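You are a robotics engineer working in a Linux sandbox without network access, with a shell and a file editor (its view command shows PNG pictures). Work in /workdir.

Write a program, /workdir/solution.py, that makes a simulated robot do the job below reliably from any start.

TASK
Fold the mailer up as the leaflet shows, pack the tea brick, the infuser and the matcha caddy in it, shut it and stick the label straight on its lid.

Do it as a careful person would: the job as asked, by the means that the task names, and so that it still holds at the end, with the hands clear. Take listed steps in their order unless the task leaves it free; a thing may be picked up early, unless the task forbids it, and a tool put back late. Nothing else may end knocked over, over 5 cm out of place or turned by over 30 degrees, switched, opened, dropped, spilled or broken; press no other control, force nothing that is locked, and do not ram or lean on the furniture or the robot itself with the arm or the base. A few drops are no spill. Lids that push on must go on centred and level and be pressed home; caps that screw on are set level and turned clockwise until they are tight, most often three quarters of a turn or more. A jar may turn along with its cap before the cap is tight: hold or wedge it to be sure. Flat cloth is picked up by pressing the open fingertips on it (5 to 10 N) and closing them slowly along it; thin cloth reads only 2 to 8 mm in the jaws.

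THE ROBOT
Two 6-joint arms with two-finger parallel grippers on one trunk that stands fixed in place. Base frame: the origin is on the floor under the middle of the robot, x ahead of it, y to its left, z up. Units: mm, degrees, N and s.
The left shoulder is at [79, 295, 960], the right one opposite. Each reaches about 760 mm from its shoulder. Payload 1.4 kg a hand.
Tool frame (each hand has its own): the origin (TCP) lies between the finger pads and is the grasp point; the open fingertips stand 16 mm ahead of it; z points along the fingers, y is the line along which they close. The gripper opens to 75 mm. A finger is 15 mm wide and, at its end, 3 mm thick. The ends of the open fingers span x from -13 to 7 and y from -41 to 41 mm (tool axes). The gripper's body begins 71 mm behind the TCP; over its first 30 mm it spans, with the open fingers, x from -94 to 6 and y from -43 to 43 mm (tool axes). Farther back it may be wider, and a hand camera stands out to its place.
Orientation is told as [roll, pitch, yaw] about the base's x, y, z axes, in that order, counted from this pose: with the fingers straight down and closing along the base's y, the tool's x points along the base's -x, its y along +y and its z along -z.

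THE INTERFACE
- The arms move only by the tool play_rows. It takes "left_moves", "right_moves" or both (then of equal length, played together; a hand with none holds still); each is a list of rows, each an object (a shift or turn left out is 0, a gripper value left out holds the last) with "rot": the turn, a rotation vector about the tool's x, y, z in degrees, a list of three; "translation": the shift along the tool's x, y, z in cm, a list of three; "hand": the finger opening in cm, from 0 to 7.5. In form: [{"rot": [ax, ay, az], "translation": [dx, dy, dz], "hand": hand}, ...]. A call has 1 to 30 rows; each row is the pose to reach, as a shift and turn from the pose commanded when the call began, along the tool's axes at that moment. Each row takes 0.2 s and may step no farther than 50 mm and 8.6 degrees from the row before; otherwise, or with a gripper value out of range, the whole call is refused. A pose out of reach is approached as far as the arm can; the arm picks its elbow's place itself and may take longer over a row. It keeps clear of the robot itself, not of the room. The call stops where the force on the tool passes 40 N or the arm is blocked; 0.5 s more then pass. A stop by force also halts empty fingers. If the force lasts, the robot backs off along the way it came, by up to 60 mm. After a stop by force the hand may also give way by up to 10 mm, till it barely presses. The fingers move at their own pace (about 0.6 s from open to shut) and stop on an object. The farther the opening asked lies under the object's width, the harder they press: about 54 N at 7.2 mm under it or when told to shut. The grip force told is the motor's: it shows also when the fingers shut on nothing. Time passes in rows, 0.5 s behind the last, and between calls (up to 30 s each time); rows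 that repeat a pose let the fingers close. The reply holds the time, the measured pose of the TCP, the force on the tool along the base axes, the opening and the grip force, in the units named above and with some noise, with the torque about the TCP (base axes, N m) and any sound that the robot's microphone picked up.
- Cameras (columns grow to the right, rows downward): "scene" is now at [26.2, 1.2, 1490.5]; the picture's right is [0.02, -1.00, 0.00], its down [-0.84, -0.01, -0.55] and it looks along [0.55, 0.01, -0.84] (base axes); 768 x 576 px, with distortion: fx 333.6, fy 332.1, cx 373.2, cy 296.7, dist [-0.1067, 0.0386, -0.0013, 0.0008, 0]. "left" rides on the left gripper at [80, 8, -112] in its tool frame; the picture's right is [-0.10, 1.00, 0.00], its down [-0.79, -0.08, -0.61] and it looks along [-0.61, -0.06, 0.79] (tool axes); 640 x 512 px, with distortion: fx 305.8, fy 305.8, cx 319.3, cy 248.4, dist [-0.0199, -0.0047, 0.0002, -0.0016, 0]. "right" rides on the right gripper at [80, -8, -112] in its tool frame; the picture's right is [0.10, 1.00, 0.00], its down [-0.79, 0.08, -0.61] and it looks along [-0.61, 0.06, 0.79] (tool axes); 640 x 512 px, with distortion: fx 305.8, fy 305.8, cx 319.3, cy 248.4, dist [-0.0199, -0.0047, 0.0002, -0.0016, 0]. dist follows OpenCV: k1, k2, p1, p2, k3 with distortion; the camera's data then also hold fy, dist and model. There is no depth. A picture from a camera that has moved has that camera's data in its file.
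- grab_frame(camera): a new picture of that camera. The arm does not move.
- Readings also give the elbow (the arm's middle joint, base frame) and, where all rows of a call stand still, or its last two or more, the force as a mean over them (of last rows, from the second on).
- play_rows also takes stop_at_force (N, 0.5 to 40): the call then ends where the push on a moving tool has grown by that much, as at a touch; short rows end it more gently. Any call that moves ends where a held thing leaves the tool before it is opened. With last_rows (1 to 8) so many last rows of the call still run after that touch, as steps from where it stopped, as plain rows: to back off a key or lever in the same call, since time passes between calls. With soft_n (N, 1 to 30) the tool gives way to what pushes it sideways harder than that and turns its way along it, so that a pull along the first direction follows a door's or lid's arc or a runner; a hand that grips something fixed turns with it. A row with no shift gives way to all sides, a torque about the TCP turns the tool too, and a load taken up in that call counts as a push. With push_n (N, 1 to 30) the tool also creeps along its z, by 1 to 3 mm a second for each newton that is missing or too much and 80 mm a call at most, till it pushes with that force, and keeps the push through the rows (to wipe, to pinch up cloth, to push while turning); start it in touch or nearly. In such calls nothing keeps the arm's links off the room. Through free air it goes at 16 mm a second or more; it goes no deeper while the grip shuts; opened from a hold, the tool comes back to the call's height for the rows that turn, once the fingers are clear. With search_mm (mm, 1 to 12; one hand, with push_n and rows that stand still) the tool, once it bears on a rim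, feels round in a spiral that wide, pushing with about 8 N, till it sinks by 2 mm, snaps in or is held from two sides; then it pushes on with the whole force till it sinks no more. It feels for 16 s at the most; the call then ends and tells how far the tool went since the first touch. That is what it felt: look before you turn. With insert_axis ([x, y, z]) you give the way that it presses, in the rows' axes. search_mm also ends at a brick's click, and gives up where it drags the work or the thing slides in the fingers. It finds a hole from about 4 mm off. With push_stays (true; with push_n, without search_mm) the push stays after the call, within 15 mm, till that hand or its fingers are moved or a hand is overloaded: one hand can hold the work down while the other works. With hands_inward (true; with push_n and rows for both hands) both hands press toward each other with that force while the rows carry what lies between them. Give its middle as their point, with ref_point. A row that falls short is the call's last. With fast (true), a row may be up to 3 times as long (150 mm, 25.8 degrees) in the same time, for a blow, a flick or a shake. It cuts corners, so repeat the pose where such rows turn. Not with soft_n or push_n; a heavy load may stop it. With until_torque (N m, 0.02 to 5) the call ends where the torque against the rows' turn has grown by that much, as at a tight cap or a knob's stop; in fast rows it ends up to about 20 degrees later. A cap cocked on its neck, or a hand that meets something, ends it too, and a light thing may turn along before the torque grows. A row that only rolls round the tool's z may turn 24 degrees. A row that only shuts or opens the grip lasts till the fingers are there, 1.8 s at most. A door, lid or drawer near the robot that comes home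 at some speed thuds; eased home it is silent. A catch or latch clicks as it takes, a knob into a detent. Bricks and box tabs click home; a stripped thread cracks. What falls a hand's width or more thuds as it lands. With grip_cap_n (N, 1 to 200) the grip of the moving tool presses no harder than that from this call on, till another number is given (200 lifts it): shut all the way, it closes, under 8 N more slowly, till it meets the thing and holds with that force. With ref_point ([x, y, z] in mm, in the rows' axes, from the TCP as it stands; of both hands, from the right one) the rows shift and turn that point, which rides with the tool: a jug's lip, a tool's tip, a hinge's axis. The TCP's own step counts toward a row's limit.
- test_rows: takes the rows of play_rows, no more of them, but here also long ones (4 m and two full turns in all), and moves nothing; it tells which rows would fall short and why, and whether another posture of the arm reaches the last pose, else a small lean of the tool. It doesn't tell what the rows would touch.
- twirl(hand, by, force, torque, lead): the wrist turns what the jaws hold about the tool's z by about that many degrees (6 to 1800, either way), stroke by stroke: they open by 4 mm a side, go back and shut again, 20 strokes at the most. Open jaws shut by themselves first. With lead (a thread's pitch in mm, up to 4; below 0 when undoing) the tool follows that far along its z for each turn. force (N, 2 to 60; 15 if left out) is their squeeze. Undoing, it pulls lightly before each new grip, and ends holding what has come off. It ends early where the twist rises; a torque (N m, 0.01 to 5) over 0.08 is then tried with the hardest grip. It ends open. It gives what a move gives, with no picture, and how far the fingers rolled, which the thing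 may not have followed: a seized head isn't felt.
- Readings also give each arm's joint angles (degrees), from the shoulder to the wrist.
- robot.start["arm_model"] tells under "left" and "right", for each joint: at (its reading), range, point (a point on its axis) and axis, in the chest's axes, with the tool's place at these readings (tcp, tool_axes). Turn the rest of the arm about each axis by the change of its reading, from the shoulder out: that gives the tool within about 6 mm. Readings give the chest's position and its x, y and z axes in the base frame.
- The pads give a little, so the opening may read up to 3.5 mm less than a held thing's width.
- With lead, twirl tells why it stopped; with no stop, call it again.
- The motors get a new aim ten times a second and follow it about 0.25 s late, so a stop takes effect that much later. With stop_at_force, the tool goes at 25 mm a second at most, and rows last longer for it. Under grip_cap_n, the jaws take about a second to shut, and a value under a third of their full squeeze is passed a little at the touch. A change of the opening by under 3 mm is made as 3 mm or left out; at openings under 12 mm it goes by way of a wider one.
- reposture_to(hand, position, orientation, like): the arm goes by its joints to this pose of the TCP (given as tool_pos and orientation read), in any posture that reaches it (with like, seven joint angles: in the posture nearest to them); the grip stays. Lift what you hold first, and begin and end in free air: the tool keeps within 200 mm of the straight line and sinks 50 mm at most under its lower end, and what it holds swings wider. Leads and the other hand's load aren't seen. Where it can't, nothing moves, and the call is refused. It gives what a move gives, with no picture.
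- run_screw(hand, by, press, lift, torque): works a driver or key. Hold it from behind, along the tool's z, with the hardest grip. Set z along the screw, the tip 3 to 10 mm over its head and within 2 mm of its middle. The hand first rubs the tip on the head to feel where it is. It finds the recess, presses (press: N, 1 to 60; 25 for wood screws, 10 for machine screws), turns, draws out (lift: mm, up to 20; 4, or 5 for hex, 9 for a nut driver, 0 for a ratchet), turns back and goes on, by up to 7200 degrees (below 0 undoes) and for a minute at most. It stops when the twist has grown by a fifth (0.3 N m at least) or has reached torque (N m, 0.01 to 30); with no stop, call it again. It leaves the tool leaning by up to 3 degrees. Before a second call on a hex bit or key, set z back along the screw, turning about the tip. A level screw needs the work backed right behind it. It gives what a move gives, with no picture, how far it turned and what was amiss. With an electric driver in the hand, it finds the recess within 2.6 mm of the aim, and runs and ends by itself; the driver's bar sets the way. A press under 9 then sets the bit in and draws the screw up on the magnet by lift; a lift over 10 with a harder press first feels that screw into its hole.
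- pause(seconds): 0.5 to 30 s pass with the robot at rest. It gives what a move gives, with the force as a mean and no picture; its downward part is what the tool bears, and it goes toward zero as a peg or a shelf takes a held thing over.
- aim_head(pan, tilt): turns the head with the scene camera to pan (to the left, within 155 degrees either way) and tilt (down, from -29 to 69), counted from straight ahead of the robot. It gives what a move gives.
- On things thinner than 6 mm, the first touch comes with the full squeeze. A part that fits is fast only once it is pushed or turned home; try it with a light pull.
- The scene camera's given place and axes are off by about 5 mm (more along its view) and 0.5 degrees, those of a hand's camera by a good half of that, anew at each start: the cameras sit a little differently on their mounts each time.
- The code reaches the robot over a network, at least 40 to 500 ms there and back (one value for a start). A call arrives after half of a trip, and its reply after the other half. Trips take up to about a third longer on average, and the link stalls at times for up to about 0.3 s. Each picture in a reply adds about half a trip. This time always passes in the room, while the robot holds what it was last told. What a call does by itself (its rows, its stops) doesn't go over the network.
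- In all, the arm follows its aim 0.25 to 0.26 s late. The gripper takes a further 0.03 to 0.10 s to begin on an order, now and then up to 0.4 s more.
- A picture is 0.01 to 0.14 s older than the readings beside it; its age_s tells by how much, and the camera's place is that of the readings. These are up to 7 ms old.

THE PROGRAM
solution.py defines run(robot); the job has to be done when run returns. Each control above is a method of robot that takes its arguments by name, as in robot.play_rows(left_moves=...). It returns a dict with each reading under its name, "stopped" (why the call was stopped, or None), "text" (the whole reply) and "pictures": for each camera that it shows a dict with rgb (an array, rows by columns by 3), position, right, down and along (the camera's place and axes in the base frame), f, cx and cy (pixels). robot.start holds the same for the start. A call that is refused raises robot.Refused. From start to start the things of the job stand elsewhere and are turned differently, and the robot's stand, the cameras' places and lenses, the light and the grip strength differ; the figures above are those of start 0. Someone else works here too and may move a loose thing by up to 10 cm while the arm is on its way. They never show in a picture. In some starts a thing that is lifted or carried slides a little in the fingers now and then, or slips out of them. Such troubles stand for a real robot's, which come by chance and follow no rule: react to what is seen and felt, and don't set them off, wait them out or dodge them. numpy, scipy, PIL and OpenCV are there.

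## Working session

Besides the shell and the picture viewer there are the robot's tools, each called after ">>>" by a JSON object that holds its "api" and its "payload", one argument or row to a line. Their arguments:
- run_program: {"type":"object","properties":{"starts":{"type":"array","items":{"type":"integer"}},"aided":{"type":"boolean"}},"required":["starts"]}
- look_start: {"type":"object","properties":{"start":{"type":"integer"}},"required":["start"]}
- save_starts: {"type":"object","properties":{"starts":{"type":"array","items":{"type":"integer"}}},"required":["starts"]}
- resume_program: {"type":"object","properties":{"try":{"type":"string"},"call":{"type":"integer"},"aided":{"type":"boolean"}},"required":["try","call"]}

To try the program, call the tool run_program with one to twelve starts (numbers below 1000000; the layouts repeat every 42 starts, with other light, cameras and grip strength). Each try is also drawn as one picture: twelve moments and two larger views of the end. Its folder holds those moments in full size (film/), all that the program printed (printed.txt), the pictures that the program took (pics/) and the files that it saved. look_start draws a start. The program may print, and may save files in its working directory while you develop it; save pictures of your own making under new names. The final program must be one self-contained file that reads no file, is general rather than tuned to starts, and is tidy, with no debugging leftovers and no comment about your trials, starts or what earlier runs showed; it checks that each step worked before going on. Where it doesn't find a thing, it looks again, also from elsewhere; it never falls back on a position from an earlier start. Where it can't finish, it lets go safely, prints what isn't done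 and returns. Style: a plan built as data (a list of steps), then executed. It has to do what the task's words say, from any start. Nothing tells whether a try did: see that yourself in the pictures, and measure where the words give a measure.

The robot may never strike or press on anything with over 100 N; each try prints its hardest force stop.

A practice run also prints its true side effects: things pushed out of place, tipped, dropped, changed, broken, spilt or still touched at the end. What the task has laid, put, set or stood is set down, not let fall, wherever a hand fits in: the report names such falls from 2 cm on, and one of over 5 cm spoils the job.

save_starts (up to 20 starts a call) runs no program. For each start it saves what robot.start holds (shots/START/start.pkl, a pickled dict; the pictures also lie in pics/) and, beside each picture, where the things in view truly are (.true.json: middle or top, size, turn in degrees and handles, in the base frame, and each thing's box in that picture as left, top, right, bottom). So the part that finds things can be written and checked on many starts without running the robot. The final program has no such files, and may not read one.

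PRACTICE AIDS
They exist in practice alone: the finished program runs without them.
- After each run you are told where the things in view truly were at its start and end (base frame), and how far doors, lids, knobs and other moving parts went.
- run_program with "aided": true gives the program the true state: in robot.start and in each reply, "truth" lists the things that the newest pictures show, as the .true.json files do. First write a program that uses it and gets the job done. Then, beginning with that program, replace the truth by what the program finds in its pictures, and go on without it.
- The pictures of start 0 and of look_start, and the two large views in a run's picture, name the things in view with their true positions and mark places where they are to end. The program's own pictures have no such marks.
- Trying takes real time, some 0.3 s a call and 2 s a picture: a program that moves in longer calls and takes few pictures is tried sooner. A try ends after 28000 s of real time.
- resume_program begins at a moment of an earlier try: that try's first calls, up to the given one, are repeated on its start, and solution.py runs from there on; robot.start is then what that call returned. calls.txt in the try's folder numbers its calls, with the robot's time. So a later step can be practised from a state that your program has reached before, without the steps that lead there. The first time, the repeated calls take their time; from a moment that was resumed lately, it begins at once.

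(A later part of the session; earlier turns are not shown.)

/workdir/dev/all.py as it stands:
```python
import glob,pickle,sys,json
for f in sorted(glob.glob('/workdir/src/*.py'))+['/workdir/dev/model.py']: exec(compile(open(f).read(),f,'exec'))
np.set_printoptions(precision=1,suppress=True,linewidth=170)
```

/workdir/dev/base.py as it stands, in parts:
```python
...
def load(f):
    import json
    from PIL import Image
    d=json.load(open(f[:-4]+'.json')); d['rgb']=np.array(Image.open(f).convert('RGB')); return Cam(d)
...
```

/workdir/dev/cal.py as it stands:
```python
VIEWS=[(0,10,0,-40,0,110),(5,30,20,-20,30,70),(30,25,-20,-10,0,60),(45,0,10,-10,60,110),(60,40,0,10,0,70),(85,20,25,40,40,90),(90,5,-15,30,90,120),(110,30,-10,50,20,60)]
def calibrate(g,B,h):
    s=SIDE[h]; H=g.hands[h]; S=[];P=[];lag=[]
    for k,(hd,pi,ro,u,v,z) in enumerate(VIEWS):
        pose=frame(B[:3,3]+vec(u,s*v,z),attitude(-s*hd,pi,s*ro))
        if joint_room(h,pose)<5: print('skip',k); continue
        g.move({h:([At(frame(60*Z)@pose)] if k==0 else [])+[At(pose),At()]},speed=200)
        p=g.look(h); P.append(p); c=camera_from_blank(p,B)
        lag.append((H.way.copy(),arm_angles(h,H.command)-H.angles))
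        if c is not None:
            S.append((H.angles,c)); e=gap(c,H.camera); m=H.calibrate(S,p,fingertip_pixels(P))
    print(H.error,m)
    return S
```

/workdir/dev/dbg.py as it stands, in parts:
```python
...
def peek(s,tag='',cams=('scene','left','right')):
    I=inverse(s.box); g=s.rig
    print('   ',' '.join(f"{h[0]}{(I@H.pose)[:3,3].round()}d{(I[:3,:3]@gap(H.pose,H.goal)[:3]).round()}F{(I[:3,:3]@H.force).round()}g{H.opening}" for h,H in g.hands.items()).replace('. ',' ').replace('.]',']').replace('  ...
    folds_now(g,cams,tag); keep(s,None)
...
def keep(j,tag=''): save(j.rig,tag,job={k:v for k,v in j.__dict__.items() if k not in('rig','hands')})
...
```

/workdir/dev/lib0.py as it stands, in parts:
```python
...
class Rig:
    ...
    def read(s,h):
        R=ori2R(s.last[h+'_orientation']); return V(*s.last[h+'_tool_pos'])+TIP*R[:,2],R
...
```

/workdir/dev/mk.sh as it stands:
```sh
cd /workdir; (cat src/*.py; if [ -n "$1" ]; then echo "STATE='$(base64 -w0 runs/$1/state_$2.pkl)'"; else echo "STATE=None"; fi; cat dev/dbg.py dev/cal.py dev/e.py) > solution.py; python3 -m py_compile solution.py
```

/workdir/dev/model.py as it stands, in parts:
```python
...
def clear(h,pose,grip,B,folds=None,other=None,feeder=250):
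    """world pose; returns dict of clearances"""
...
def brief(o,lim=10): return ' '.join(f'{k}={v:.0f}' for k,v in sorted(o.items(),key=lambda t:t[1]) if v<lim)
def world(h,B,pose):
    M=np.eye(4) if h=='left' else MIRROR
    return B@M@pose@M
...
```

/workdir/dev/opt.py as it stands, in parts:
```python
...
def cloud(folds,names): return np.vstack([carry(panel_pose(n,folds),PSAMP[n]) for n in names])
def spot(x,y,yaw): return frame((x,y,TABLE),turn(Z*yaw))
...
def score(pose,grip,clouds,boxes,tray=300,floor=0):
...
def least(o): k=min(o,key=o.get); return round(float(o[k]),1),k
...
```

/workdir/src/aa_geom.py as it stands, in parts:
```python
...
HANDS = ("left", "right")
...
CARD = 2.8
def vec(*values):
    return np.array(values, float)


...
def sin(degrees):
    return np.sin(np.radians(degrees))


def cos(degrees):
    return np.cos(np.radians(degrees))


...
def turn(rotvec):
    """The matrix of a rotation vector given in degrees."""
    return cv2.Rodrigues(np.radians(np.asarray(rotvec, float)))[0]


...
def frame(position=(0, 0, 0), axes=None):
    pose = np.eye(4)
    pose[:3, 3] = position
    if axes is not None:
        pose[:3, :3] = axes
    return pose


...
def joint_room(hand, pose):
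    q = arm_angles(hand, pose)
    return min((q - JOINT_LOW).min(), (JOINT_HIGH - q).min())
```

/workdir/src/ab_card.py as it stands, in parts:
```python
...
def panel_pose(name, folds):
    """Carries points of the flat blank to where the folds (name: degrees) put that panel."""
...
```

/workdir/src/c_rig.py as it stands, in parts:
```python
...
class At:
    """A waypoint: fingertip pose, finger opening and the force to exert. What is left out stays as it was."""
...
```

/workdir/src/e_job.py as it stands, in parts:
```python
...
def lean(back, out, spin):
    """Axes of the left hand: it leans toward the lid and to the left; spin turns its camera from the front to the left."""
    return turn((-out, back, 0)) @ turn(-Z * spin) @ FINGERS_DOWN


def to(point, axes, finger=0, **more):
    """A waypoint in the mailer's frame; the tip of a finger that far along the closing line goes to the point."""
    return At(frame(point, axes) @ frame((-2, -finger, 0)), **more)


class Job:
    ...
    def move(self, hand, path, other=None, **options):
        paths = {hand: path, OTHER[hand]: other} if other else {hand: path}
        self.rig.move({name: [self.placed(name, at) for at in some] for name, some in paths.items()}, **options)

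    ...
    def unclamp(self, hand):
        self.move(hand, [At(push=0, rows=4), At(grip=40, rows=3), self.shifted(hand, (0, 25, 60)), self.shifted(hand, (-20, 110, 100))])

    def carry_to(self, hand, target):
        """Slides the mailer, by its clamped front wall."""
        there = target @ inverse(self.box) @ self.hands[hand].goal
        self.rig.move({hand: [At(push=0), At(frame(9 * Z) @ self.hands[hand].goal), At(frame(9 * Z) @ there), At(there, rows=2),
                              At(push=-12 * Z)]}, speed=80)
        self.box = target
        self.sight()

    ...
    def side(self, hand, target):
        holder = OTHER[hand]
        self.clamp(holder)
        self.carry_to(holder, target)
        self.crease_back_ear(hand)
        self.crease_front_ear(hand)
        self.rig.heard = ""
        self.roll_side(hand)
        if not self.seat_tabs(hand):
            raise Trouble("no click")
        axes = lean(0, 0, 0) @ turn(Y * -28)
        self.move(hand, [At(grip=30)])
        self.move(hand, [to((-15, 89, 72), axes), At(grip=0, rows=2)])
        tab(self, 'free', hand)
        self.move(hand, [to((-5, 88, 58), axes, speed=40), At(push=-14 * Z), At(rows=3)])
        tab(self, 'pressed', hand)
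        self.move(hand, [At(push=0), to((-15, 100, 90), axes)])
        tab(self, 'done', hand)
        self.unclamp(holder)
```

View /tmp/a.png

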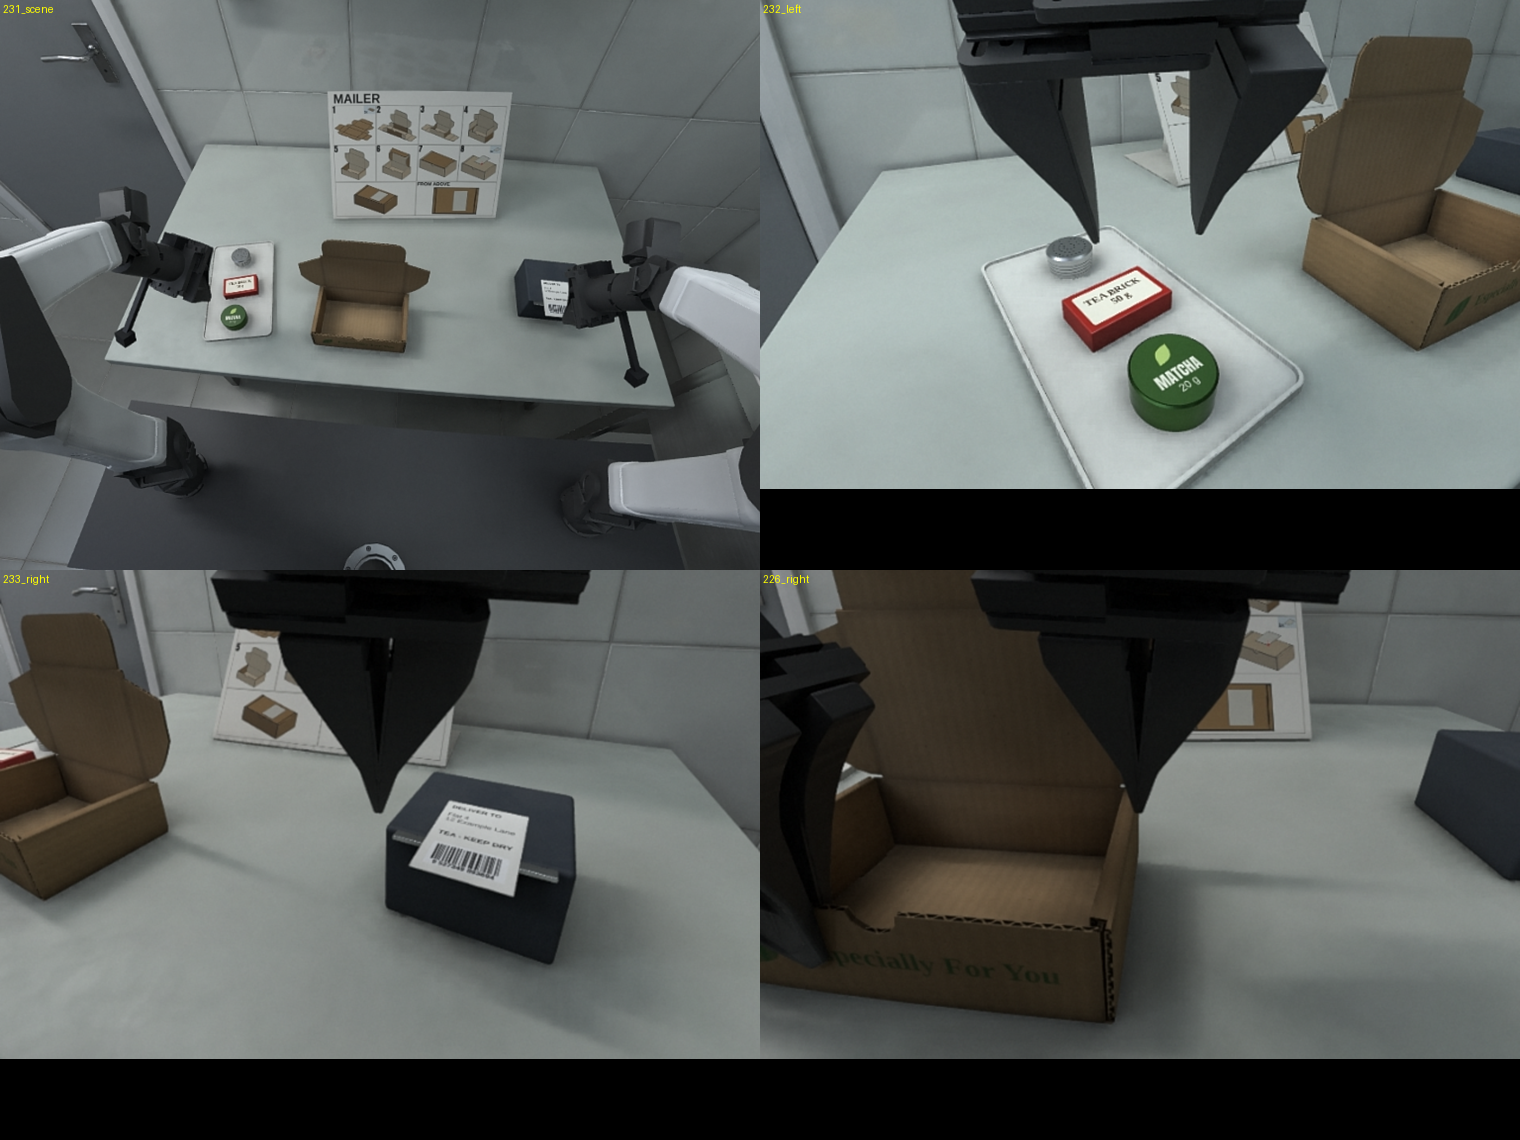

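```bash
cd /workdir && cat > dev/t12.py <<'E'
exec(open('/workdir/dev/opt.py').read())
F={'front':89,'back':89}
for s in HANDS: F.update({f'{s} {n}':v for n,v in (('front ear',90),('back ear',90),('outer',90),('top',82),('inner',98))})
B=spot(400,60,0)
for name,pose,g in (('brick',to((2,-49,10),lean(0,8,0)@lean(-28,0,0)[:,:]@np.eye(3) if 0 else turn(-X*8)@lean(-28,0,0)).pose,52),
   ('inf',to((-9,-3,10),lean(0,20,90)).pose,50),('cad',to((0,57,10),lean(0,20,90)).pose,55),('cad',to((0,45,10),lean(0,20,90)).pose,61)):
    print(name,brief(clear('left',B@pose,g,B,F),15))
for pitch in (26,):
  for y in (230,270,350,440,500):
    for x in (330,370,450,530,580):
        r=[max(joint_room('left',frame((x,y,752),turn(Z*(a+k))@lean(-pitch,0,0))) for k in (0,180)) for a in range(0,180,10)]
        print(x,y,round(min(r)),np.argmin(r)*10,end=' | ')
    print()
for pitch in (15,20,25):
  print(pitch)
  for y in (200,270,350,440,520):
    for x in (250,290,370,450,530,580,620,660):
        r=[min(joint_room('left',frame((x,y,z),turn(Z*(a))@lean(-pitch,0,0))) for z in (752,820)) for a in range(-120,121,10)]
        print(x,y,round(max(r)),np.argmax(r)*10-120,end=' | ')
    print()
E
python3 dev/t12.py
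```

```text
brick right top/fb=0 right inner/fb=0 base/fa=2 right front ear/fb=5 right outer/fb=7 lid/slide=7 right wing/slide=7 right back ear/fb=9
inf tuck/wrist=-10 front/fb=4 base/fa=5 lid/wrist=12
cad tuck/wrist=-23 lid/wrist=4 base/fa=4 left wing/fa=4 left top/fa=8 left inner/fa=8 back/fa=10 front/fb=10 left back ear/fa=12 left front ear/fb=12 left outer/fa=15
cad tuck/wrist=-22 lid/fa=2 base/fa=5 left wing/slide=6 front/fb=8 back/fa=8
330 230 24 80 | 370 230 23 80 | 450 230 22 80 | 530 230 24 80 | 580 230 12 80 | 
330 270 23 80 | 370 270 25 80 | 450 270 26 90 | 530 270 27 90 | 580 270 18 90 | 
330 350 19 100 | 370 350 21 100 | 450 350 24 100 | 530 350 27 100 | 580 350 18 100 | 
330 440 22 120 | 370 440 25 110 | 450 440 22 110 | 530 440 27 110 | 580 440 -12 110 | 
330 500 24 130 | 370 500 24 120 | 450 500 25 120 | 530 500 23 110 | 580 500 -49 110 | 
15
250 200 27 60 | 290 200 35 -100 | 370 200 51 40 | 450 200 53 -10 | 530 200 41 -10 | 580 200 21 -10 | 620 200 -43 -10 | 660 200 -108 -10 | 
250 270 22 -100 | 290 270 31 -90 | 370 270 49 60 | 450 270 54 0 | 530 270 43 0 | 580 270 27 0 | 620 270 -31 0 | 660 270 -95 0 | 
250 350 23 100 | 290 350 31 -70 | 370 350 49 70 | 450 350 54 10 | 530 350 42 10 | 580 350 26 10 | 620 350 -33 10 | 660 350 -97 0 | 
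250 440 32 120 | 290 440 39 110 | 370 440 54 60 | 450 440 51 20 | 530 440 39 20 | 580 440 11 20 | 620 440 -57 10 | 660 440 -121 10 | 
250 520 44 120 | 290 520 50 -20 | 370 520 55 40 | 450 520 47 30 | 530 520 29 30 | 580 520 -37 20 | 620 520 -97 20 | 660 520 -161 20 | 
20
250 200 26 -110 | 290 200 34 -100 | 370 200 50 -80 | 450 200 61 -10 | 530 200 51 -10 | 580 200 36 -10 | 620 200 -3 -10 | 660 200 -69 -10 | 
250 270 22 80 | 290 270 30 -90 | 370 270 47 60 | 450 270 61 -20 | 530 270 52 0 | 580 270 41 0 | 620 270 12 0 | 660 270 -57 0 | 
250 350 23 100 | 290 350 31 -70 | 370 350 46 70 | 450 350 61 0 | 530 350 52 10 | 580 350 40 10 | 620 350 10 10 | 660 350 -60 0 | 
250 440 30 -40 | 290 440 37 -40 | 370 440 52 80 | 450 440 59 20 | 530 440 49 20 | 580 440 31 20 | 620 440 -20 10 | 660 440 -82 10 | 
250 520 42 120 | 290 520 48 110 | 370 520 58 10 | 450 520 55 30 | 530 520 42 30 | 580 520 7 20 | 620 520 -59 20 | 660 520 -121 20 | 
25
250 200 26 50 | 290 200 33 -100 | 370 200 47 -80 | 450 200 61 -50 | 530 200 60 -10 | 580 200 48 -10 | 620 200 26 -10 | 660 200 -32 -10 | 
250 270 22 -90 | 290 270 29 70 | 370 270 45 60 | 450 270 59 40 | 530 270 61 0 | 580 270 52 0 | 620 270 32 0 | 660 270 -21 0 | 
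250 350 22 -70 | 290 350 30 90 | 370 350 44 70 | 450 350 60 50 | 530 350 61 10 | 580 350 51 10 | 620 350 31 10 | 660 350 -23 0 | 
250 440 30 -40 | 290 440 36 -40 | 370 440 50 -40 | 450 440 63 -10 | 530 440 58 20 | 580 440 44 20 | 620 440 19 10 | 660 440 -45 10 | 
250 520 41 120 | 290 520 47 110 | 370 520 57 -10 | 450 520 64 30 | 530 520 53 30 | 580 520 29 20 | 620 520 -22 20 | 660 520 -82 20 | 
```

```bash
cd /workdir && cat > dev/t12.py <<'E'
exec(open('/workdir/dev/opt.py').read())
F={'front':89,'back':89}
for s in HANDS: F.update({f'{s} {n}':v for n,v in (('front ear',90),('back ear',90),('outer',90),('top',82),('inner',98))})
F['left wing']=12
C=dict(walls=(cloud(F,['front','back','left top','right top','left inner','right inner']),5),lid=(cloud(F,['lid','tuck','left wing','right wing']),0))
for name,p,g in (('brick',(2,-49,10),52),('inf',(-9,-3,10),50),('cad',(0,55,10),55),('cad',(0,45,10),60),('cad',(-3,45,10),60)):
  for spin in ((0,) if name=='brick' else (30,45,60,75,90)):
    best=max((least(score(to(p,turn(-Z*spin)@turn(-X*roll)@lean(-pitch,0,0)).pose,g,C,[(400,60,0)],floor=-50)),pitch,roll) for pitch in (15,20,25,30,35) for roll in (-8,-4,0,4,8))
    print(name,p,spin,best)
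E
python3 dev/t12.py
```

```text
brick (2, -49, 10) 0 ((6.3, 'walls/fb'), 30, 8)
inf (-9, -3, 10) 30 ((6.1, 'walls/fb'), 35, 8)
inf (-9, -3, 10) 45 ((3.3, 'lid/slide'), 35, 4)
inf (-9, -3, 10) 60 ((3.6, 'walls/fb'), 25, -4)
inf (-9, -3, 10) 75 ((3.6, 'walls/fb'), 25, -4)
inf (-9, -3, 10) 90 ((1.8, 'walls/fb'), 15, -8)
cad (0, 55, 10) 30 ((-2.7, 'walls/fa'), 30, -4)
cad (0, 55, 10) 45 ((-2.8, 'walls/fa'), 30, -8)
cad (0, 55, 10) 60 ((-0.5, 'walls/fa'), 25, -8)
cad (0, 55, 10) 75 ((4.0, 'lid/wrist'), 20, -8)
cad (0, 55, 10) 90 ((-0.2, 'lid/wrist'), 30, -8)
cad (0, 45, 10) 30 ((-0.4, 'walls/fa'), 30, -8)
cad (0, 45, 10) 45 ((0.9, 'walls/fa'), 30, -8)
cad (0, 45, 10) 60 ((0.8, 'walls/fb'), 25, -8)
cad (0, 45, 10) 75 ((2.4, 'walls/fb'), 20, -8)
cad (0, 45, 10) 90 ((0.7, 'lid/wrist'), 35, -8)
cad (-3, 45, 10) 30 ((0.4, 'walls/fa'), 30, -8)
cad (-3, 45, 10) 45 ((0.7, 'lid/slide'), 25, -8)
cad (-3, 45, 10) 60 ((0.4, 'walls/fb'), 30, -4)
cad (-3, 45, 10) 75 ((1.6, 'walls/fb'), 15, -8)
cad (-3, 45, 10) 90 ((2.5, 'walls/fb'), 15, -8)
```

```bash
cd /workdir && cat > dev/t12.py <<'E'
exec(open('/workdir/dev/opt.py').read())
F={'front':89,'back':89}
for s in HANDS: F.update({f'{s} {n}':v for n,v in (('front ear',90),('back ear',90),('outer',90),('top',82),('inner',98))})
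def edge(name,f,p,slant):
    along=-vec(sin(slant),cos(slant),0)
    return panel_pose(name,f)@frame(vec(*p,1.4),np.column_stack([np.cross(-Z,along),-Z,along]))
clamp=to((-55.5,45,22),lean(0,30,90)).pose
for b in ((400,-60,0),(400,0,0),(400,40,0),(370,0,0)):
  B=spot(*b); print(b)
  for sl in (35,45):
    for lid,w,g in ((0,0,30),(-22,0,30),(-20,50,0),(-35,85,0),(-42,112,0),(-22,60,25)):
        f={**F,'lid':lid,'left wing':w}; o=clear('left',B@edge('left wing',f,(183,113),sl),g,B,f,(world('right',B,clamp),0))
        print('  ',sl,lid,w,brief({k:v for k,v in o.items() if 'left wing' not in k},14),end=';')
    print()
  for sl in (60,75):
    for lid,t,g in ((-22,0,30),(-10,0,30),(0,0,30),(-30,50,0),(-45,108,0),(-24,58,25)):
        f={**F,'lid':lid,'left wing':58,'right wing':58,'tuck':t}; o=clear('left',B@edge('tuck',f,(242,45),sl),g,B,f,(world('right',B,clamp),0))
        print('  T',sl,lid,t,brief({k:v for k,v in o.items() if 'tuck' not in k},14),end=';')
    print()
E
python3 dev/t12.py
```

```text
(400, -60, 0)
   35 0 0 ;   35 -22 0 ;   35 -20 50 ;   35 -35 85 ;   35 -42 112 J3=-79;   35 -22 60 ;
   45 0 0 ;   45 -22 0 J4=1;   45 -20 50 ;   45 -35 85 J4=14;   45 -42 112 J3=-121;   45 -22 60 ;
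  T 60 -22 0 J3=-150 table=-14;  T 60 -10 0 J3=-48;  T 60 0 0 ;  T 60 -30 50 ;  T 60 -45 108 lid/fa=12;  T 60 -24 58 ;
  T 75 -22 0 J4=-296;  T 75 -10 0 J3=-110;  T 75 0 0 J3=-28;  T 75 -30 50 ;  T 75 -45 108 arm=1;  T 75 -24 58 ;
(400, 0, 0)
   35 0 0 ;   35 -22 0 J4=5;   35 -20 50 ;   35 -35 85 ;   35 -42 112 J3=-22;   35 -22 60 ;
   45 0 0 ;   45 -22 0 J4=-3;   45 -20 50 ;   45 -35 85 ;   45 -42 112 J3=-66;   45 -22 60 ;
  T 60 -22 0 J3=-117;  T 60 -10 0 J3=-16;  T 60 0 0 ;  T 60 -30 50 ;  T 60 -45 108 lid/fa=12;  T 60 -24 58 ;
  T 75 -22 0 J3=-168 table=-30 plate=-0;  T 75 -10 0 J3=-65;  T 75 0 0 J4=7;  T 75 -30 50 ;  T 75 -45 108 arm=1;  T 75 -24 58 ;
(400, 40, 0)
   35 0 0 ;   35 -22 0 J4=-3;   35 -20 50 ;   35 -35 85 ;   35 -42 112 J4=6;   35 -22 60 ;
   45 0 0 ;   45 -22 0 J4=-8;   45 -20 50 ;   45 -35 85 ;   45 -42 112 J3=-35;   45 -22 60 ;
  T 60 -22 0 J3=-101;  T 60 -10 0 J4=-4;  T 60 0 0 ;  T 60 -30 50 ;  T 60 -45 108 lid/fa=12;  T 60 -24 58 ;
  T 75 -22 0 J3=-144 table=-4;  T 75 -10 0 J3=-41;  T 75 0 0 J4=11;  T 75 -30 50 ;  T 75 -45 108 arm=1;  T 75 -24 58 ;
(370, 0, 0)
   35 0 0 ;   35 -22 0 ;   35 -20 50 ;   35 -35 85 ;   35 -42 112 J4=4;   35 -22 60 ;
   45 0 0 ;   45 -22 0 J4=8;   45 -20 50 ;   45 -35 85 ;   45 -42 112 J3=-27;   45 -22 60 ;
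  T 60 -22 0 J3=-71;  T 60 -10 0 J4=7;  T 60 0 0 ;  T 60 -30 50 ;  T 60 -45 108 lid/fa=12;  T 60 -24 58 ;
  T 75 -22 0 J3=-122;  T 75 -10 0 J3=-25;  T 75 0 0 J4=14;  T 75 -30 50 ;  T 75 -45 108 arm=1;  T 75 -24 58 ;
```

```bash
cd /workdir && python3 - <<'E'
s=open('dev/t12.py').read().split("for b in")[0]
exec(s)
for b in ((400,-30,0),(400,30,0),(400,60,0),(380,30,0),(400,30,-10)):
  B=spot(*b); print(b)
  for sl in (20,28,36):
    for lid,w,g in ((0,0,30),(-13,0,30),(-10,112,0),(-20,112,0),(-30,112,0)):
        f={**F,'lid':lid,'left wing':w}; o=clear('left',B@edge('left wing',f,(183,113),sl),g,B,f,(world('right',B,clamp),0))
        print('  ',sl,lid,w,brief({k:v for k,v in o.items() if 'left wing' not in k},14),end=';')
    print()
  for sl in (30,45):
    for lid,t,g in ((-13,0,30),(0,0,30),(-20,50,0),(-45,108,0),(-24,58,25)):
        f={**F,'lid':lid,'left wing':58,'right wing':58,'tuck':t}; o=clear('left',B@edge('tuck',f,(242,50),sl),g,B,f,(world('right',B,clamp),0))
        print('  T',sl,lid,t,brief({k:v for k,v in o.items() if 'tuck' not in k},14),end=';')
    print()
E
```

```text
(400, -30, 0)
   20 0 0 ;   20 -13 0 ;   20 -10 112 arm=3;   20 -20 112 arm=11;   20 -30 112 ;
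   28 0 0 ;   28 -13 0 ;   28 -10 112 arm=14;   28 -20 112 ;   28 -30 112 ;
   36 0 0 ;   36 -13 0 ;   36 -10 112 arm=14;   36 -20 112 ;   36 -30 112 ;
  T 30 -13 0 lid/fa=14;  T 30 0 0 lid/fa=14;  T 30 -20 50 lid/fa=14;  T 30 -45 108 left wing/fb=4 lid/fa=12;  T 30 -24 58 lid/fa=14;
  T 45 -13 0 J4=8 lid/fa=14;  T 45 0 0 lid/fa=14;  T 45 -20 50 lid/fa=14;  T 45 -45 108 lid/fa=12 left wing/slide=13;  T 45 -24 58 lid/fa=14;
(400, 30, 0)
   20 0 0 ;   20 -13 0 ;   20 -10 112 arm=8;   20 -20 112 arm=11;   20 -30 112 ;
   28 0 0 ;   28 -13 0 ;   28 -10 112 arm=14;   28 -20 112 ;   28 -30 112 ;
   36 0 0 ;   36 -13 0 ;   36 -10 112 arm=14;   36 -20 112 ;   36 -30 112 ;
  T 30 -13 0 lid/fa=14;  T 30 0 0 lid/fa=14;  T 30 -20 50 lid/fa=14;  T 30 -45 108 left wing/fb=4 lid/fa=12;  T 30 -24 58 lid/fa=14;
  T 45 -13 0 J4=5 lid/fa=14;  T 45 0 0 lid/fa=14;  T 45 -20 50 lid/fa=14;  T 45 -45 108 lid/fa=12 left wing/slide=13;  T 45 -24 58 lid/fa=14;
(400, 60, 0)
   20 0 0 ;   20 -13 0 J4=7;   20 -10 112 arm=12;   20 -20 112 arm=11;   20 -30 112 ;
   28 0 0 ;   28 -13 0 J4=11;   28 -10 112 arm=14;   28 -20 112 ;   28 -30 112 ;
   36 0 0 ;   36 -13 0 J4=11;   36 -10 112 arm=14;   36 -20 112 ;   36 -30 112 ;
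  T 30 -13 0 J4=13 lid/fa=14;  T 30 0 0 lid/fa=14;  T 30 -20 50 lid/fa=14;  T 30 -45 108 left wing/fb=4 lid/fa=12;  T 30 -24 58 lid/fa=14;
  T 45 -13 0 J4=2 lid/fa=14;  T 45 0 0 lid/fa=14;  T 45 -20 50 lid/fa=14;  T 45 -45 108 lid/fa=12 left wing/slide=13;  T 45 -24 58 lid/fa=14;
(380, 30, 0)
   20 0 0 ;   20 -13 0 ;   20 -10 112 arm=6;   20 -20 112 arm=11;   20 -30 112 ;
   28 0 0 ;   28 -13 0 ;   28 -10 112 arm=14;   28 -20 112 ;   28 -30 112 ;
   36 0 0 ;   36 -13 0 ;   36 -10 112 arm=14;   36 -20 112 ;   36 -30 112 ;
  T 30 -13 0 lid/fa=14;  T 30 0 0 lid/fa=14;  T 30 -20 50 lid/fa=14;  T 30 -45 108 left wing/fb=4 lid/fa=12;  T 30 -24 58 lid/fa=14;
  T 45 -13 0 J4=12 lid/fa=14;  T 45 0 0 lid/fa=14;  T 45 -20 50 lid/fa=14;  T 45 -45 108 lid/fa=12 left wing/slide=13;  T 45 -24 58 lid/fa=14;
(400, 30, -10)
   20 0 0 J6=6;   20 -13 0 J4=-17;   20 -10 112 arm=12;   20 -20 112 arm=11;   20 -30 112 ;
   28 0 0 ;   28 -13 0 J4=-11;   28 -10 112 arm=14;   28 -20 112 ;   28 -30 112 ;
   36 0 0 ;   36 -13 0 J4=-9;   36 -10 112 arm=14;   36 -20 112 ;   36 -30 112 ;
  T 30 -13 0 J4=-20 lid/fa=14;  T 30 0 0 lid/fa=14;  T 30 -20 50 lid/fa=14;  T 30 -45 108 left wing/fb=4 lid/fa=12;  T 30 -24 58 lid/fa=14;
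  T 45 -13 0 J3=-42 lid/fa=14;  T 45 0 0 lid/fa=14;  T 45 -20 50 lid/fa=14;  T 45 -45 108 lid/fa=12 left wing/slide=13;  T 45 -24 58 lid/fa=14;
```

```bash
cd /workdir && python3 - <<'E'
s=open('src/e_job.py').read()
a=s.index("        self.move(hand, [to((-15, 89, 72), axes), At(grip=0, rows=2)])")
s=s[:a]+'''        self.move(hand, [to((-15, 89, 72), axes)])
        self.unclamp(holder)

    def crease_flap(self, hand, name, point, slant, lid, angle):
        """Takes a flap of the lid by its edge and folds it, leaning the lid back meanwhile."""
        along = -vec(sin(slant), cos(slant), 0)

        def held(lid, angle, out=0, **more):
            return At(panel_pose(name, {"back": 89, "lid": lid, name: angle})
                      @ frame(vec(*point, CARD / 2) - out * along, np.column_stack([np.cross(-Z, along), -Z, along])), **more)

        first = self.folds["lid"], self.folds[name.replace("left", hand)]
        near = held(*first)
        near.pose[:3, :3] = held(first[0], max(first[1], 12)).pose[:3, :3]
        self.move(hand, [At(near.pose @ frame(-60 * Z), 45, speed=220), near, At(grip=0, rows=5)])
        self.peek('gripped', (hand,))
        self.move(hand, [held(first[0] + share * (lid - first[0]), share * angle) for share in (0.3, 0.55, 0.8, 1)] + [At(rows=15)], speed=90)
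        self.peek('folded', (hand,))
        self.move(hand, [held(0.75 * lid, 0.75 * angle), held(0.5 * lid, 0.54 * angle)], speed=90)
        self.move(hand, [At(grip=30)])
        self.move(hand, [held(0.5 * lid, 0.54 * angle, 60)])
'''
open('src/e_job.py','w').write(s)
E
cat > dev/e.py <<'E'
def go(j):
    j.clamp('left'); j.carry_to('left',spot(400,25,0))
    j.crease_flap('right','left wing',(183,113),33,-28,112)
    j.unclamp('left'); j.locate()
    j.clamp('right'); j.sight()
    j.crease_flap('left','left wing',(183,113),33,-28,112); j.sight()
    j.crease_flap('left','tuck',(242,50),42,-45,108)
    j.unclamp('right'); j.locate(); keep(j,'flaps'); j.peek()
E
sh dev/mk.sh 053_start1 186
```

```text
(no output)
```

>>> {"api": "resume_program", "payload": {
  "try": "053_start1",
  "call": 186,
  "aided": true
}}

```text
start 1: the program ran to its end; ended at 424 s after 41 calls; force stops 0; side effects: none; picture: runs/054_start1/film.png
truly, at the start (base frame, mm): mailer middle [392.0, -33.0, 741.0], turned -89.0 degrees; tea brick middle [466.0, 345.0, 755.0], turned -75.0 degrees; mailer inside top [396.0, -33.0, 743.0], turned -89.0 degrees; infuser middle [546.0, 365.0, 757.0], turned -79.0 degrees; matcha caddy middle [386.0, 338.0, 757.0], turned -79.0 degrees; label middle [458.0, -340.0, 815.0], turned -92.0 degrees; label feeder middle [498.0, -341.0, 777.0], turned -92.0 degrees; mailer right inner wall middle [396.0, -215.0, 741.0], turned to 0.0 degrees (shut 90.0, open 0.0); mailer right wall top middle [395.0, -185.0, 741.0], turned to 0.0 degrees (shut 90.0, open 0.0); order tray middle [470.0, 349.0, 744.0], turned -79.0 degrees; mailer right front ear middle [313.0, -149.0, 741.0], turned to -0.0 degrees (shut 90.0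, open 0.0); mailer right outer wall middle [395.0, -154.0, 741.0], turned to -0.0 degrees (shut 90.0, open 0.0); mailer right back ear middle [476.0, -146.0, 741.0], turned to 0.0 degrees (shut 90.0, open 0.0); mailer front wall middle [309.0, -35.0, 741.0], turned to 0.0 degrees (shut 90.0, open 0.0)
truly, at the end (base frame, mm): mailer middle [397.0, 29.0, 741.0], turned -89.0 degrees; tea brick middle [466.0, 345.0, 755.0], turned -75.0 degrees; mailer inside top [401.0, 29.0, 743.0], turned -89.0 degrees; infuser middle [546.0, 365.0, 757.0], turned -79.0 degrees; matcha caddy middle [386.0, 338.0, 757.0], turned -79.0 degrees; label middle [458.0, -340.0, 815.0], turned -92.0 degrees; label feeder middle [498.0, -341.0, 777.0], turned -92.0 degrees; order tray middle [470.0, 349.0, 744.0], turned -79.0 degrees; mailer left lid wing middle [453.0, 123.0, 854.0], turned to 58.5 degrees (shut 90.0, open 0.0); mailer left wall top middle [395.0, 119.0, 797.0], turned to 82.0 degrees (shut 90.0, open 0.0); mailer left outer wall middle [395.0, 123.0, 769.0], turned to 89.5 degrees (shut 90.0, open 0.0); mailer left inner wall middle [395.0, 116.0, 770.0], turned to 97.2 degrees (shut 90.0, open 0.0); mailer left back ear middle [427.0, 120.0, 768.0], turned to 89.5 degrees (shut 90.0, open 0.0); mailer right lid wing middle [456.0, -63.0, 854.0], turned to 56.4 degrees (shut 90.0, open 0.0); mailer right wall top middle [398.0, -61.0, 797.0], turned to 81.2 degrees (shut 90.0, open 0.0); mailer right outer wall middle [398.0, -64.0, 769.0], turned to 89.5 degrees (shut 90.0, open 0.0)
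truly, parts that move: mailer right inner wall turns from 90 (shut) to 0 (open) degrees: 0 at the start, 0 to 107.8 on the way, 97.9 at the end; mailer right wall top turns from 90 (shut) to 0 (open) degrees: 0 at the start, 0 to 98.4 on the way, 81.2 at the end; mailer right front ear turns from 90 (shut) to 0 (open) degrees: -0 at the start, -13.3 to 152 on the way, 89.5 at the end; mailer right outer wall turns from 90 (shut) to 0 (open) degrees: -0 at the start, -0 to 90.4 on the way, 89.5 at the end; mailer right back ear turns from 90 (shut) to 0 (open) degrees: 0 at the start, -35.7 to 155.4 on the way, 89.5 at the end; mailer front wall turns from 90 (shut) to 0 (open) degrees: 0 at the start, 0 to 89.5 on the way, 88.7 at the end; mailer left inner wall turns from 90 (shut) to 0 (open) degrees: -0.1 at the start, -0.1 to 105.6 on the way, 97.2 at the end; mailer left lid wing turns from 90 (shut) to 0 (open) degrees: 8.7 at the start, 8.7 to 107.1 on the way, 58.5 at the end
```

```bash
cd /workdir && sh dev/l
```

```text
== runs/054_start1
190 sight f=89 b=90 lbe=90 lo=90 lt=82 li=97 lw=9 rfe=90 rt=81 ri=98 (394, 29, 742, 1, 0)
    l[-58 36 13]d[ -9  6 -10]F[-0 1 14]g2.0 r[ 50 -121 121]d[-7 -8 -8]F[-1 -2 2]g1.9
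192 gripped f=89 b=90 lfe=90 lbe=90 lo=90 lt=82 li=97 rbe=90 rt=81 rw=7 (395, 29, 742, 1, 0)
    l[-58 36 13]d[ -9  6 -10]F[-1 1 14]g2.0 r[ 59 -72 134]d[-8 -1 1]F[-5 -3 -1]g1.9
195 folded f=89 b=86 l=-27 lo=90 lt=82 li=97 rbe=90 rt=81 rw=104 (395, 29, 741, 1, 0)
201 locate b=90 l=-14 lo=90 lt=82 li=97 lw=9 ro=90 rt=81 ri=98 rw=56 (395, 29, 741, 1, 0)
204 sight f=89 b=89 l=-8 lo=90 lt=82 li=97 rbe=90 ro=90 rt=81 ri=98 rw=56 (397, 29, 743, 0, 2)
    l[ 56 113 124]d[-8 0 -4]F[-2 -0 1]g2.0 r[-56 -36 19]d[ 1 -1 -4]F[-3 -2 12]g2.2
206 gripped f=89 b=89 l=-9 lbe=90 lt=82 lw=12 rfe=90 rbe=90 ro=90 rt=81 ri=98 (397, 28, 743, 0, 1)
    l[ 59 71 132]d[-8 0 -2]F[-5 3 -1]g2.0 r[-56 -35 19]d[ 2 -1 -4]F[-2 -1 12]g2.2
209 folded f=88 b=88 l=-29 lbe=90 lt=82 lw=107 ro=90 rt=81 ri=98 (397, 30, 742, 1, 0)
214 sight f=89 b=89 l=-13 lt=82 li=97 lw=58 rbe=90 ro=90 rt=81 ri=98 rw=56 (397, 30, 742, 1, 1)
    l[ 80 56 182]d[-8 6 -2]F[-0 1 3]g2.2 r[-57 -35 19]d[ 1 -1 -4]F[-3 -2 12]g2.2
216 gripped f=88 b=89 l=-13 t=11 li=97 lw=58 ro=90 rt=81 ri=98 rw=56 (397, 30, 742, 1, 0)
    l[109 56 145]d[-3 6 3]F[-1 6 6]g2.4 r[-57 -35 19]d[ 1 -1 -4]F[-1 -1 12]g2.2
218 folded f=88 b=86 l=-37 t=106 lt=82 lw=58 rfe=90 ro=90 rt=81 ri=98 (397, 29, 741, 1, 0)
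224 locate b=89 l=-17 lbe=90 lo=90 lt=82 li=97 lw=58 ro=90 rt=81 rw=56 (397, 29, 741, 1, 0)
SAVED 224 flaps t=423 real=252
    l[-16 295 136]d[ -4  3 -14]F[-5 -2 -2]g30.3 r[ -30 -334 136]d[ -7 -5 -14]F[-4 1 -1]g40.1
227  b=89 l=-17 lbe=90 lo=90 lt=82 li=97 lw=58 ro=90 rt=81 rw=56 (397, 29, 741, 1, 0)
```

```bash
cd /workdir && python3 - <<'E'
exec(open('/workdir/dev/all.py').read())
import os
for run in ('006_start1','028_start1','031_start1','038_start1','050_start1','053_start1','054_start1'):
    for f in sorted(glob.glob(f'runs/{run}/state_*.pkl'),key=lambda s:int(s.split('_')[-1][:-4])):
        S=pickle.load(open(f,'rb'))
        for h,H in S['hands'].items():
            if not np.any(H.get('push',0)): print(S['n'],h[0],H['aim'].round(),'way',H['way'],'err',H['angles']-H['aim'])
E
```

```text
31 l [  8. -10. 123.  46. -20.  47.] way [ 1. -1.  1.  1.  1. -1.] err [ 0.5 -0.6  0.1  0.6  0.1  0.4]
31 r [ -7.  -5. 120.  49.  19. -48.] way [-1. -1.  1.  1. -1.  1.] err [ 0.1 -0.8 -0.2  0.7 -0.3 -0. ]
42 l [-32.  40. 118. -12. -29.  38.] way [-1.   1.   1.  -1.  -0.6  0.1] err [ 0.1 -2.4  0.1 -0.9 -1.5  0.2]
42 r [ 45.  19. 150. -19.   3. -31.] way [-1.  1. -1.  1.  1. -1.] err [ 0.7 -3.2  0.4  5.8  1.6  1.9]
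52 l [-32.  40. 118. -12. -29.  38.] way [-1.   1.   1.  -1.  -0.6  0.1] err [ 0.1 -2.3 -0.  -0.9 -1.6  0.2]
52 r [ 39.  13. 139.  -1.   6. -36.] way [-1.  1. -1.  1.  1. -1.] err [-0.1  0.2  0.2 -0.1  0.2  0.1]
48 l [  6.  -6. 128.  29. -12.  20.] way [ 1. -1.  1. -1.  1.  1.] err [ 0.2 -0.4  0.3  0.3 -0.4  0.5]
48 r [ -9.  -1. 124.  33.  13. -25.] way [ 1. -1.  1.  0. -1.  1.] err [ 0.  -0.5 -0.1  0.7 -0.1 -0.2]
65 l [  6.  -6. 128.  29. -12.  20.] way [-1. -1. -1.  1.  1. -1.] err [-0.2  0.2 -0.2 -0.4  0.2 -0.3]
65 r [ -9.  -1. 124.  33.  13. -24.] way [-1.  1. -1.  1.  1.  1.] err [ 0.1  0.5  0.   0.2  0.2 -0.2]
110 l [  6.  -6. 128.  29. -12.  20.] way [ 1. -1.  1. -1.  1.  1.] err [ 0.3  0.3 -0.6  0.5 -0.2  0.1]
110 r [ -9.  -1. 124.  33.  13. -24.] way [-1. -1.  1. -1. -1. -1.] err [-0.  -0.3  0.1  0.2  0.   0.1]
97 l [  6.  -6. 128.  29. -12.  20.] way [ 1.  1. -1.  1. -1.  1.] err [ 0.   0.3  0.5 -0.6 -0.   0.1]
97 r [ -9.  -1. 124.  33.  13. -24.] way [-1. -1.  1. -1. -1.  1.] err [-0.4 -0.1 -0.2  0.1  0.4 -0.7]
111 l [  6.  -6. 128.  29. -12.  20.] way [ 1. -1.  1. -1.  1.  1.] err [ 0.1 -0.7  0.4  0.1 -0.1 -0. ]
111 r [ -9.  -1. 124.  33.  13. -24.] way [ 1. -1.  1. -1. -1. -1.] err [-0.3  0.1 -0.2  0.   0.1 -0.3]
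143 l [  6.  -6. 128.  29. -12.  20.] way [ 1. -1. -1.  1. -1.  1.] err [-0.  -0.4 -0.   0.2 -0.4  0.1]
143 r [ -9.  -1. 124.  33.  13. -24.] way [-1.  -1.  -0.3  1.  -1.   1. ] err [-0.2 -0.6  0.4  0.   0.3 -0.5]
115 l [  6.  -6. 128.  29. -12.  20.] way [ 1. -1.  1. -1.  1.  1.] err [ 0.1  0.  -0.2  0.2 -0.2 -0.2]
115 r [ -9.  -1. 124.  33.  13. -24.] way [ 1. -1.  1. -1. -1. -1.] err [ 0.  -0.1 -0.1 -0.  -0.3  0. ]
130 l [  9.  29. 159. -53. -41. -31.] way [-1.  1. -0. -1.  1. -1.] err [ 0.1  0.1  0.2  0.6 -0.2  0.2]
130 r [ 29.  27. 110.  32.  29. -67.] way [ 0.5 -1.  -1.   1.  -0.9  0.5] err [-0.   0.1 -0.5  0.8  0.1  0.4]
138 l [-40.  28. 115.  14.  20. -49.] way [ 1.  -1.   0.1  1.   0.2  1. ] err [ 0.1 -0.8  4.5 -7.8 -0.7  0.8]
127 l [-36.  27. 128.  -7. -32.  42.] way [-1.   1.  -1.   0.3  1.  -1. ] err [ 0.1  0.2 -0.2  0.9  0.3  0.3]
131 l [  8.  29. 153. -42. -44. -24.] way [-1.  1.  1. -1.  1. -1.] err [-0.3 -0.1  0.2  0.2  0.3 -0.5]
131 r [ 32.  20. 121.  22.  26. -56.] way [ 0.4 -1.  -1.   1.  -0.8  0.4] err [ 0.1  0.2 -0.3  0.6 -0.3  0.4]
144 l [-44.  22. 115.  19.  18. -44.] way [-1. -1. -1.  1.  1. -1.] err [ 0.6 -2.9  4.5 -4.4 -0.4  0.1]
148 l [-42.  18. 115.  22.  18. -43.] way [ 1. -1.  1.  1. -1.  1.] err [ 0.8 -2.6  4.4 -4.9 -1.1  0.4]
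151 l [  6.  -6. 128.  29. -12.  20.] way [ 1.   0.2 -1.   1.  -1.   1. ] err [ 3.2 -1.3  4.5 -4.3 -3.8  1.3]
151 r [-10.  -1. 124.  33.  14. -25.] way [-1.  1. -1. -1. -1.  1.] err [ 0.3  0.4  0.3 -0.2 -0.4  0.1]
162 r [ 38.  31. 120.  -1.  31. -42.] way [ 1.   1.  -1.   0.8 -1.   1. ] err [-0.4  0.4 -0.1  0.8 -0.2 -0.3]
166 l [-29.  15. 127.  18. -27.  58.] way [ 1. -1. -1.  1. -1.  1.] err [ 0.9 -0.9  3.3 -4.2 -2.2 -0. ]
166 r [ -1.  32. 149. -40.  41.  29.] way [ 1.  1.  0. -1. -1.  1.] err [ 0.1  0.5  0.3 -0.3 -0.2  0.2]
179 r [ 45.  27. 107.  24. -19.  44.] way [ 1. -1. -1.  1. -1.  1.] err [-0.9 -3.   4.4 -4.2  0.2  0.3]
183 r [ 44.  24. 108.  27. -18.  43.] way [-1. -1.  1.  1.  1. -1.] err [-0.3 -2.9  5.1 -5.2  0.6  0.7]
186 l [ 17.  -4. 126.  32. -17.  31.] way [ 1.  1. -1. -1.  1. -1.] err [ 3.1  0.   4.1 -4.1 -3.9  1.6]
186 r [ -5.  -2. 125.  32.  12. -21.] way [-1.   0.3 -1.   1.   1.  -1. ] err [-2.9 -1.9  5.7 -5.1  3.5 -0.5]
189 l [ 17.  -4. 126.  32. -17.  31.] way [ 1.  1. -1. -1.  1. -1.] err [ 3.1  0.   4.1 -4.1 -3.9  1.6]
189 r [ -5.  -2. 125.  32.  12. -21.] way [-1.   0.3 -1.   1.   1.  -1. ] err [-2.9 -1.9  5.7 -5.1  3.5 -0.5]
192 r [ 13.  24. 112.  12.  51. -49.] way [ 1.  1.  1. -1. -1.  1.] err [-1.6 -0.9  5.4 -6.3  2.2  0.7]
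195 r [ 40.  45.  63.  63. -30.  55.] way [ 1.  1. -1.  1. -1.  1.] err [ 0.1 -5.   8.2 -6.   1.4 -1.6]
206 l [ -3.  26. 105.  30. -55.  59.] way [-1.  1.  1. -1.  1. -1.] err [ 0.9 -1.2  4.5 -4.6 -2.4 -0.7]
209 l [-35.  33.  82.  50.  28. -50.] way [-1.  1. -1.  1.  1. -1.] err [-0.2 -3.7  6.1 -5.1 -1.4  2.5]
216 l [-14.  30.  81.  49. -47.  65.] way [-1.  1.  1. -1.  1. -1.] err [ 1.4 -2.5  5.4 -3.2 -2.7  0.7]
218 l [-20.  23. 142. -59. -29.  77.] way [-1.  1.  1. -1.  1.  1.] err [ 1.4  1.6  2.7 -7.5 -2.2  0.1]
224 l [ 10.  -6. 128.  30. -14.  24.] way [ 1.  1. -1.  1.  1. -1.] err [ 2.9 -0.4  4.4 -4.7 -3.7  1.4]
224 r [ -5.  -2. 125.  32.  12. -21.] way [-1.   1.  -1.  -0.6 -1.   1. ] err [-2.8 -1.1  5.1 -5.1  3.1 -0.8]
227 l [ 10.  -6. 128.  30. -14.  24.] way [ 1.  1. -1.  1.  1. -1.] err [ 2.9 -0.4  4.4 -4.7 -3.7  1.4]
227 r [ -5.  -2. 125.  32.  12. -21.] way [-1.   1.  -1.  -0.6 -1.   1. ] err [-2.8 -1.1  5.1 -5.1  3.1 -0.8]
```

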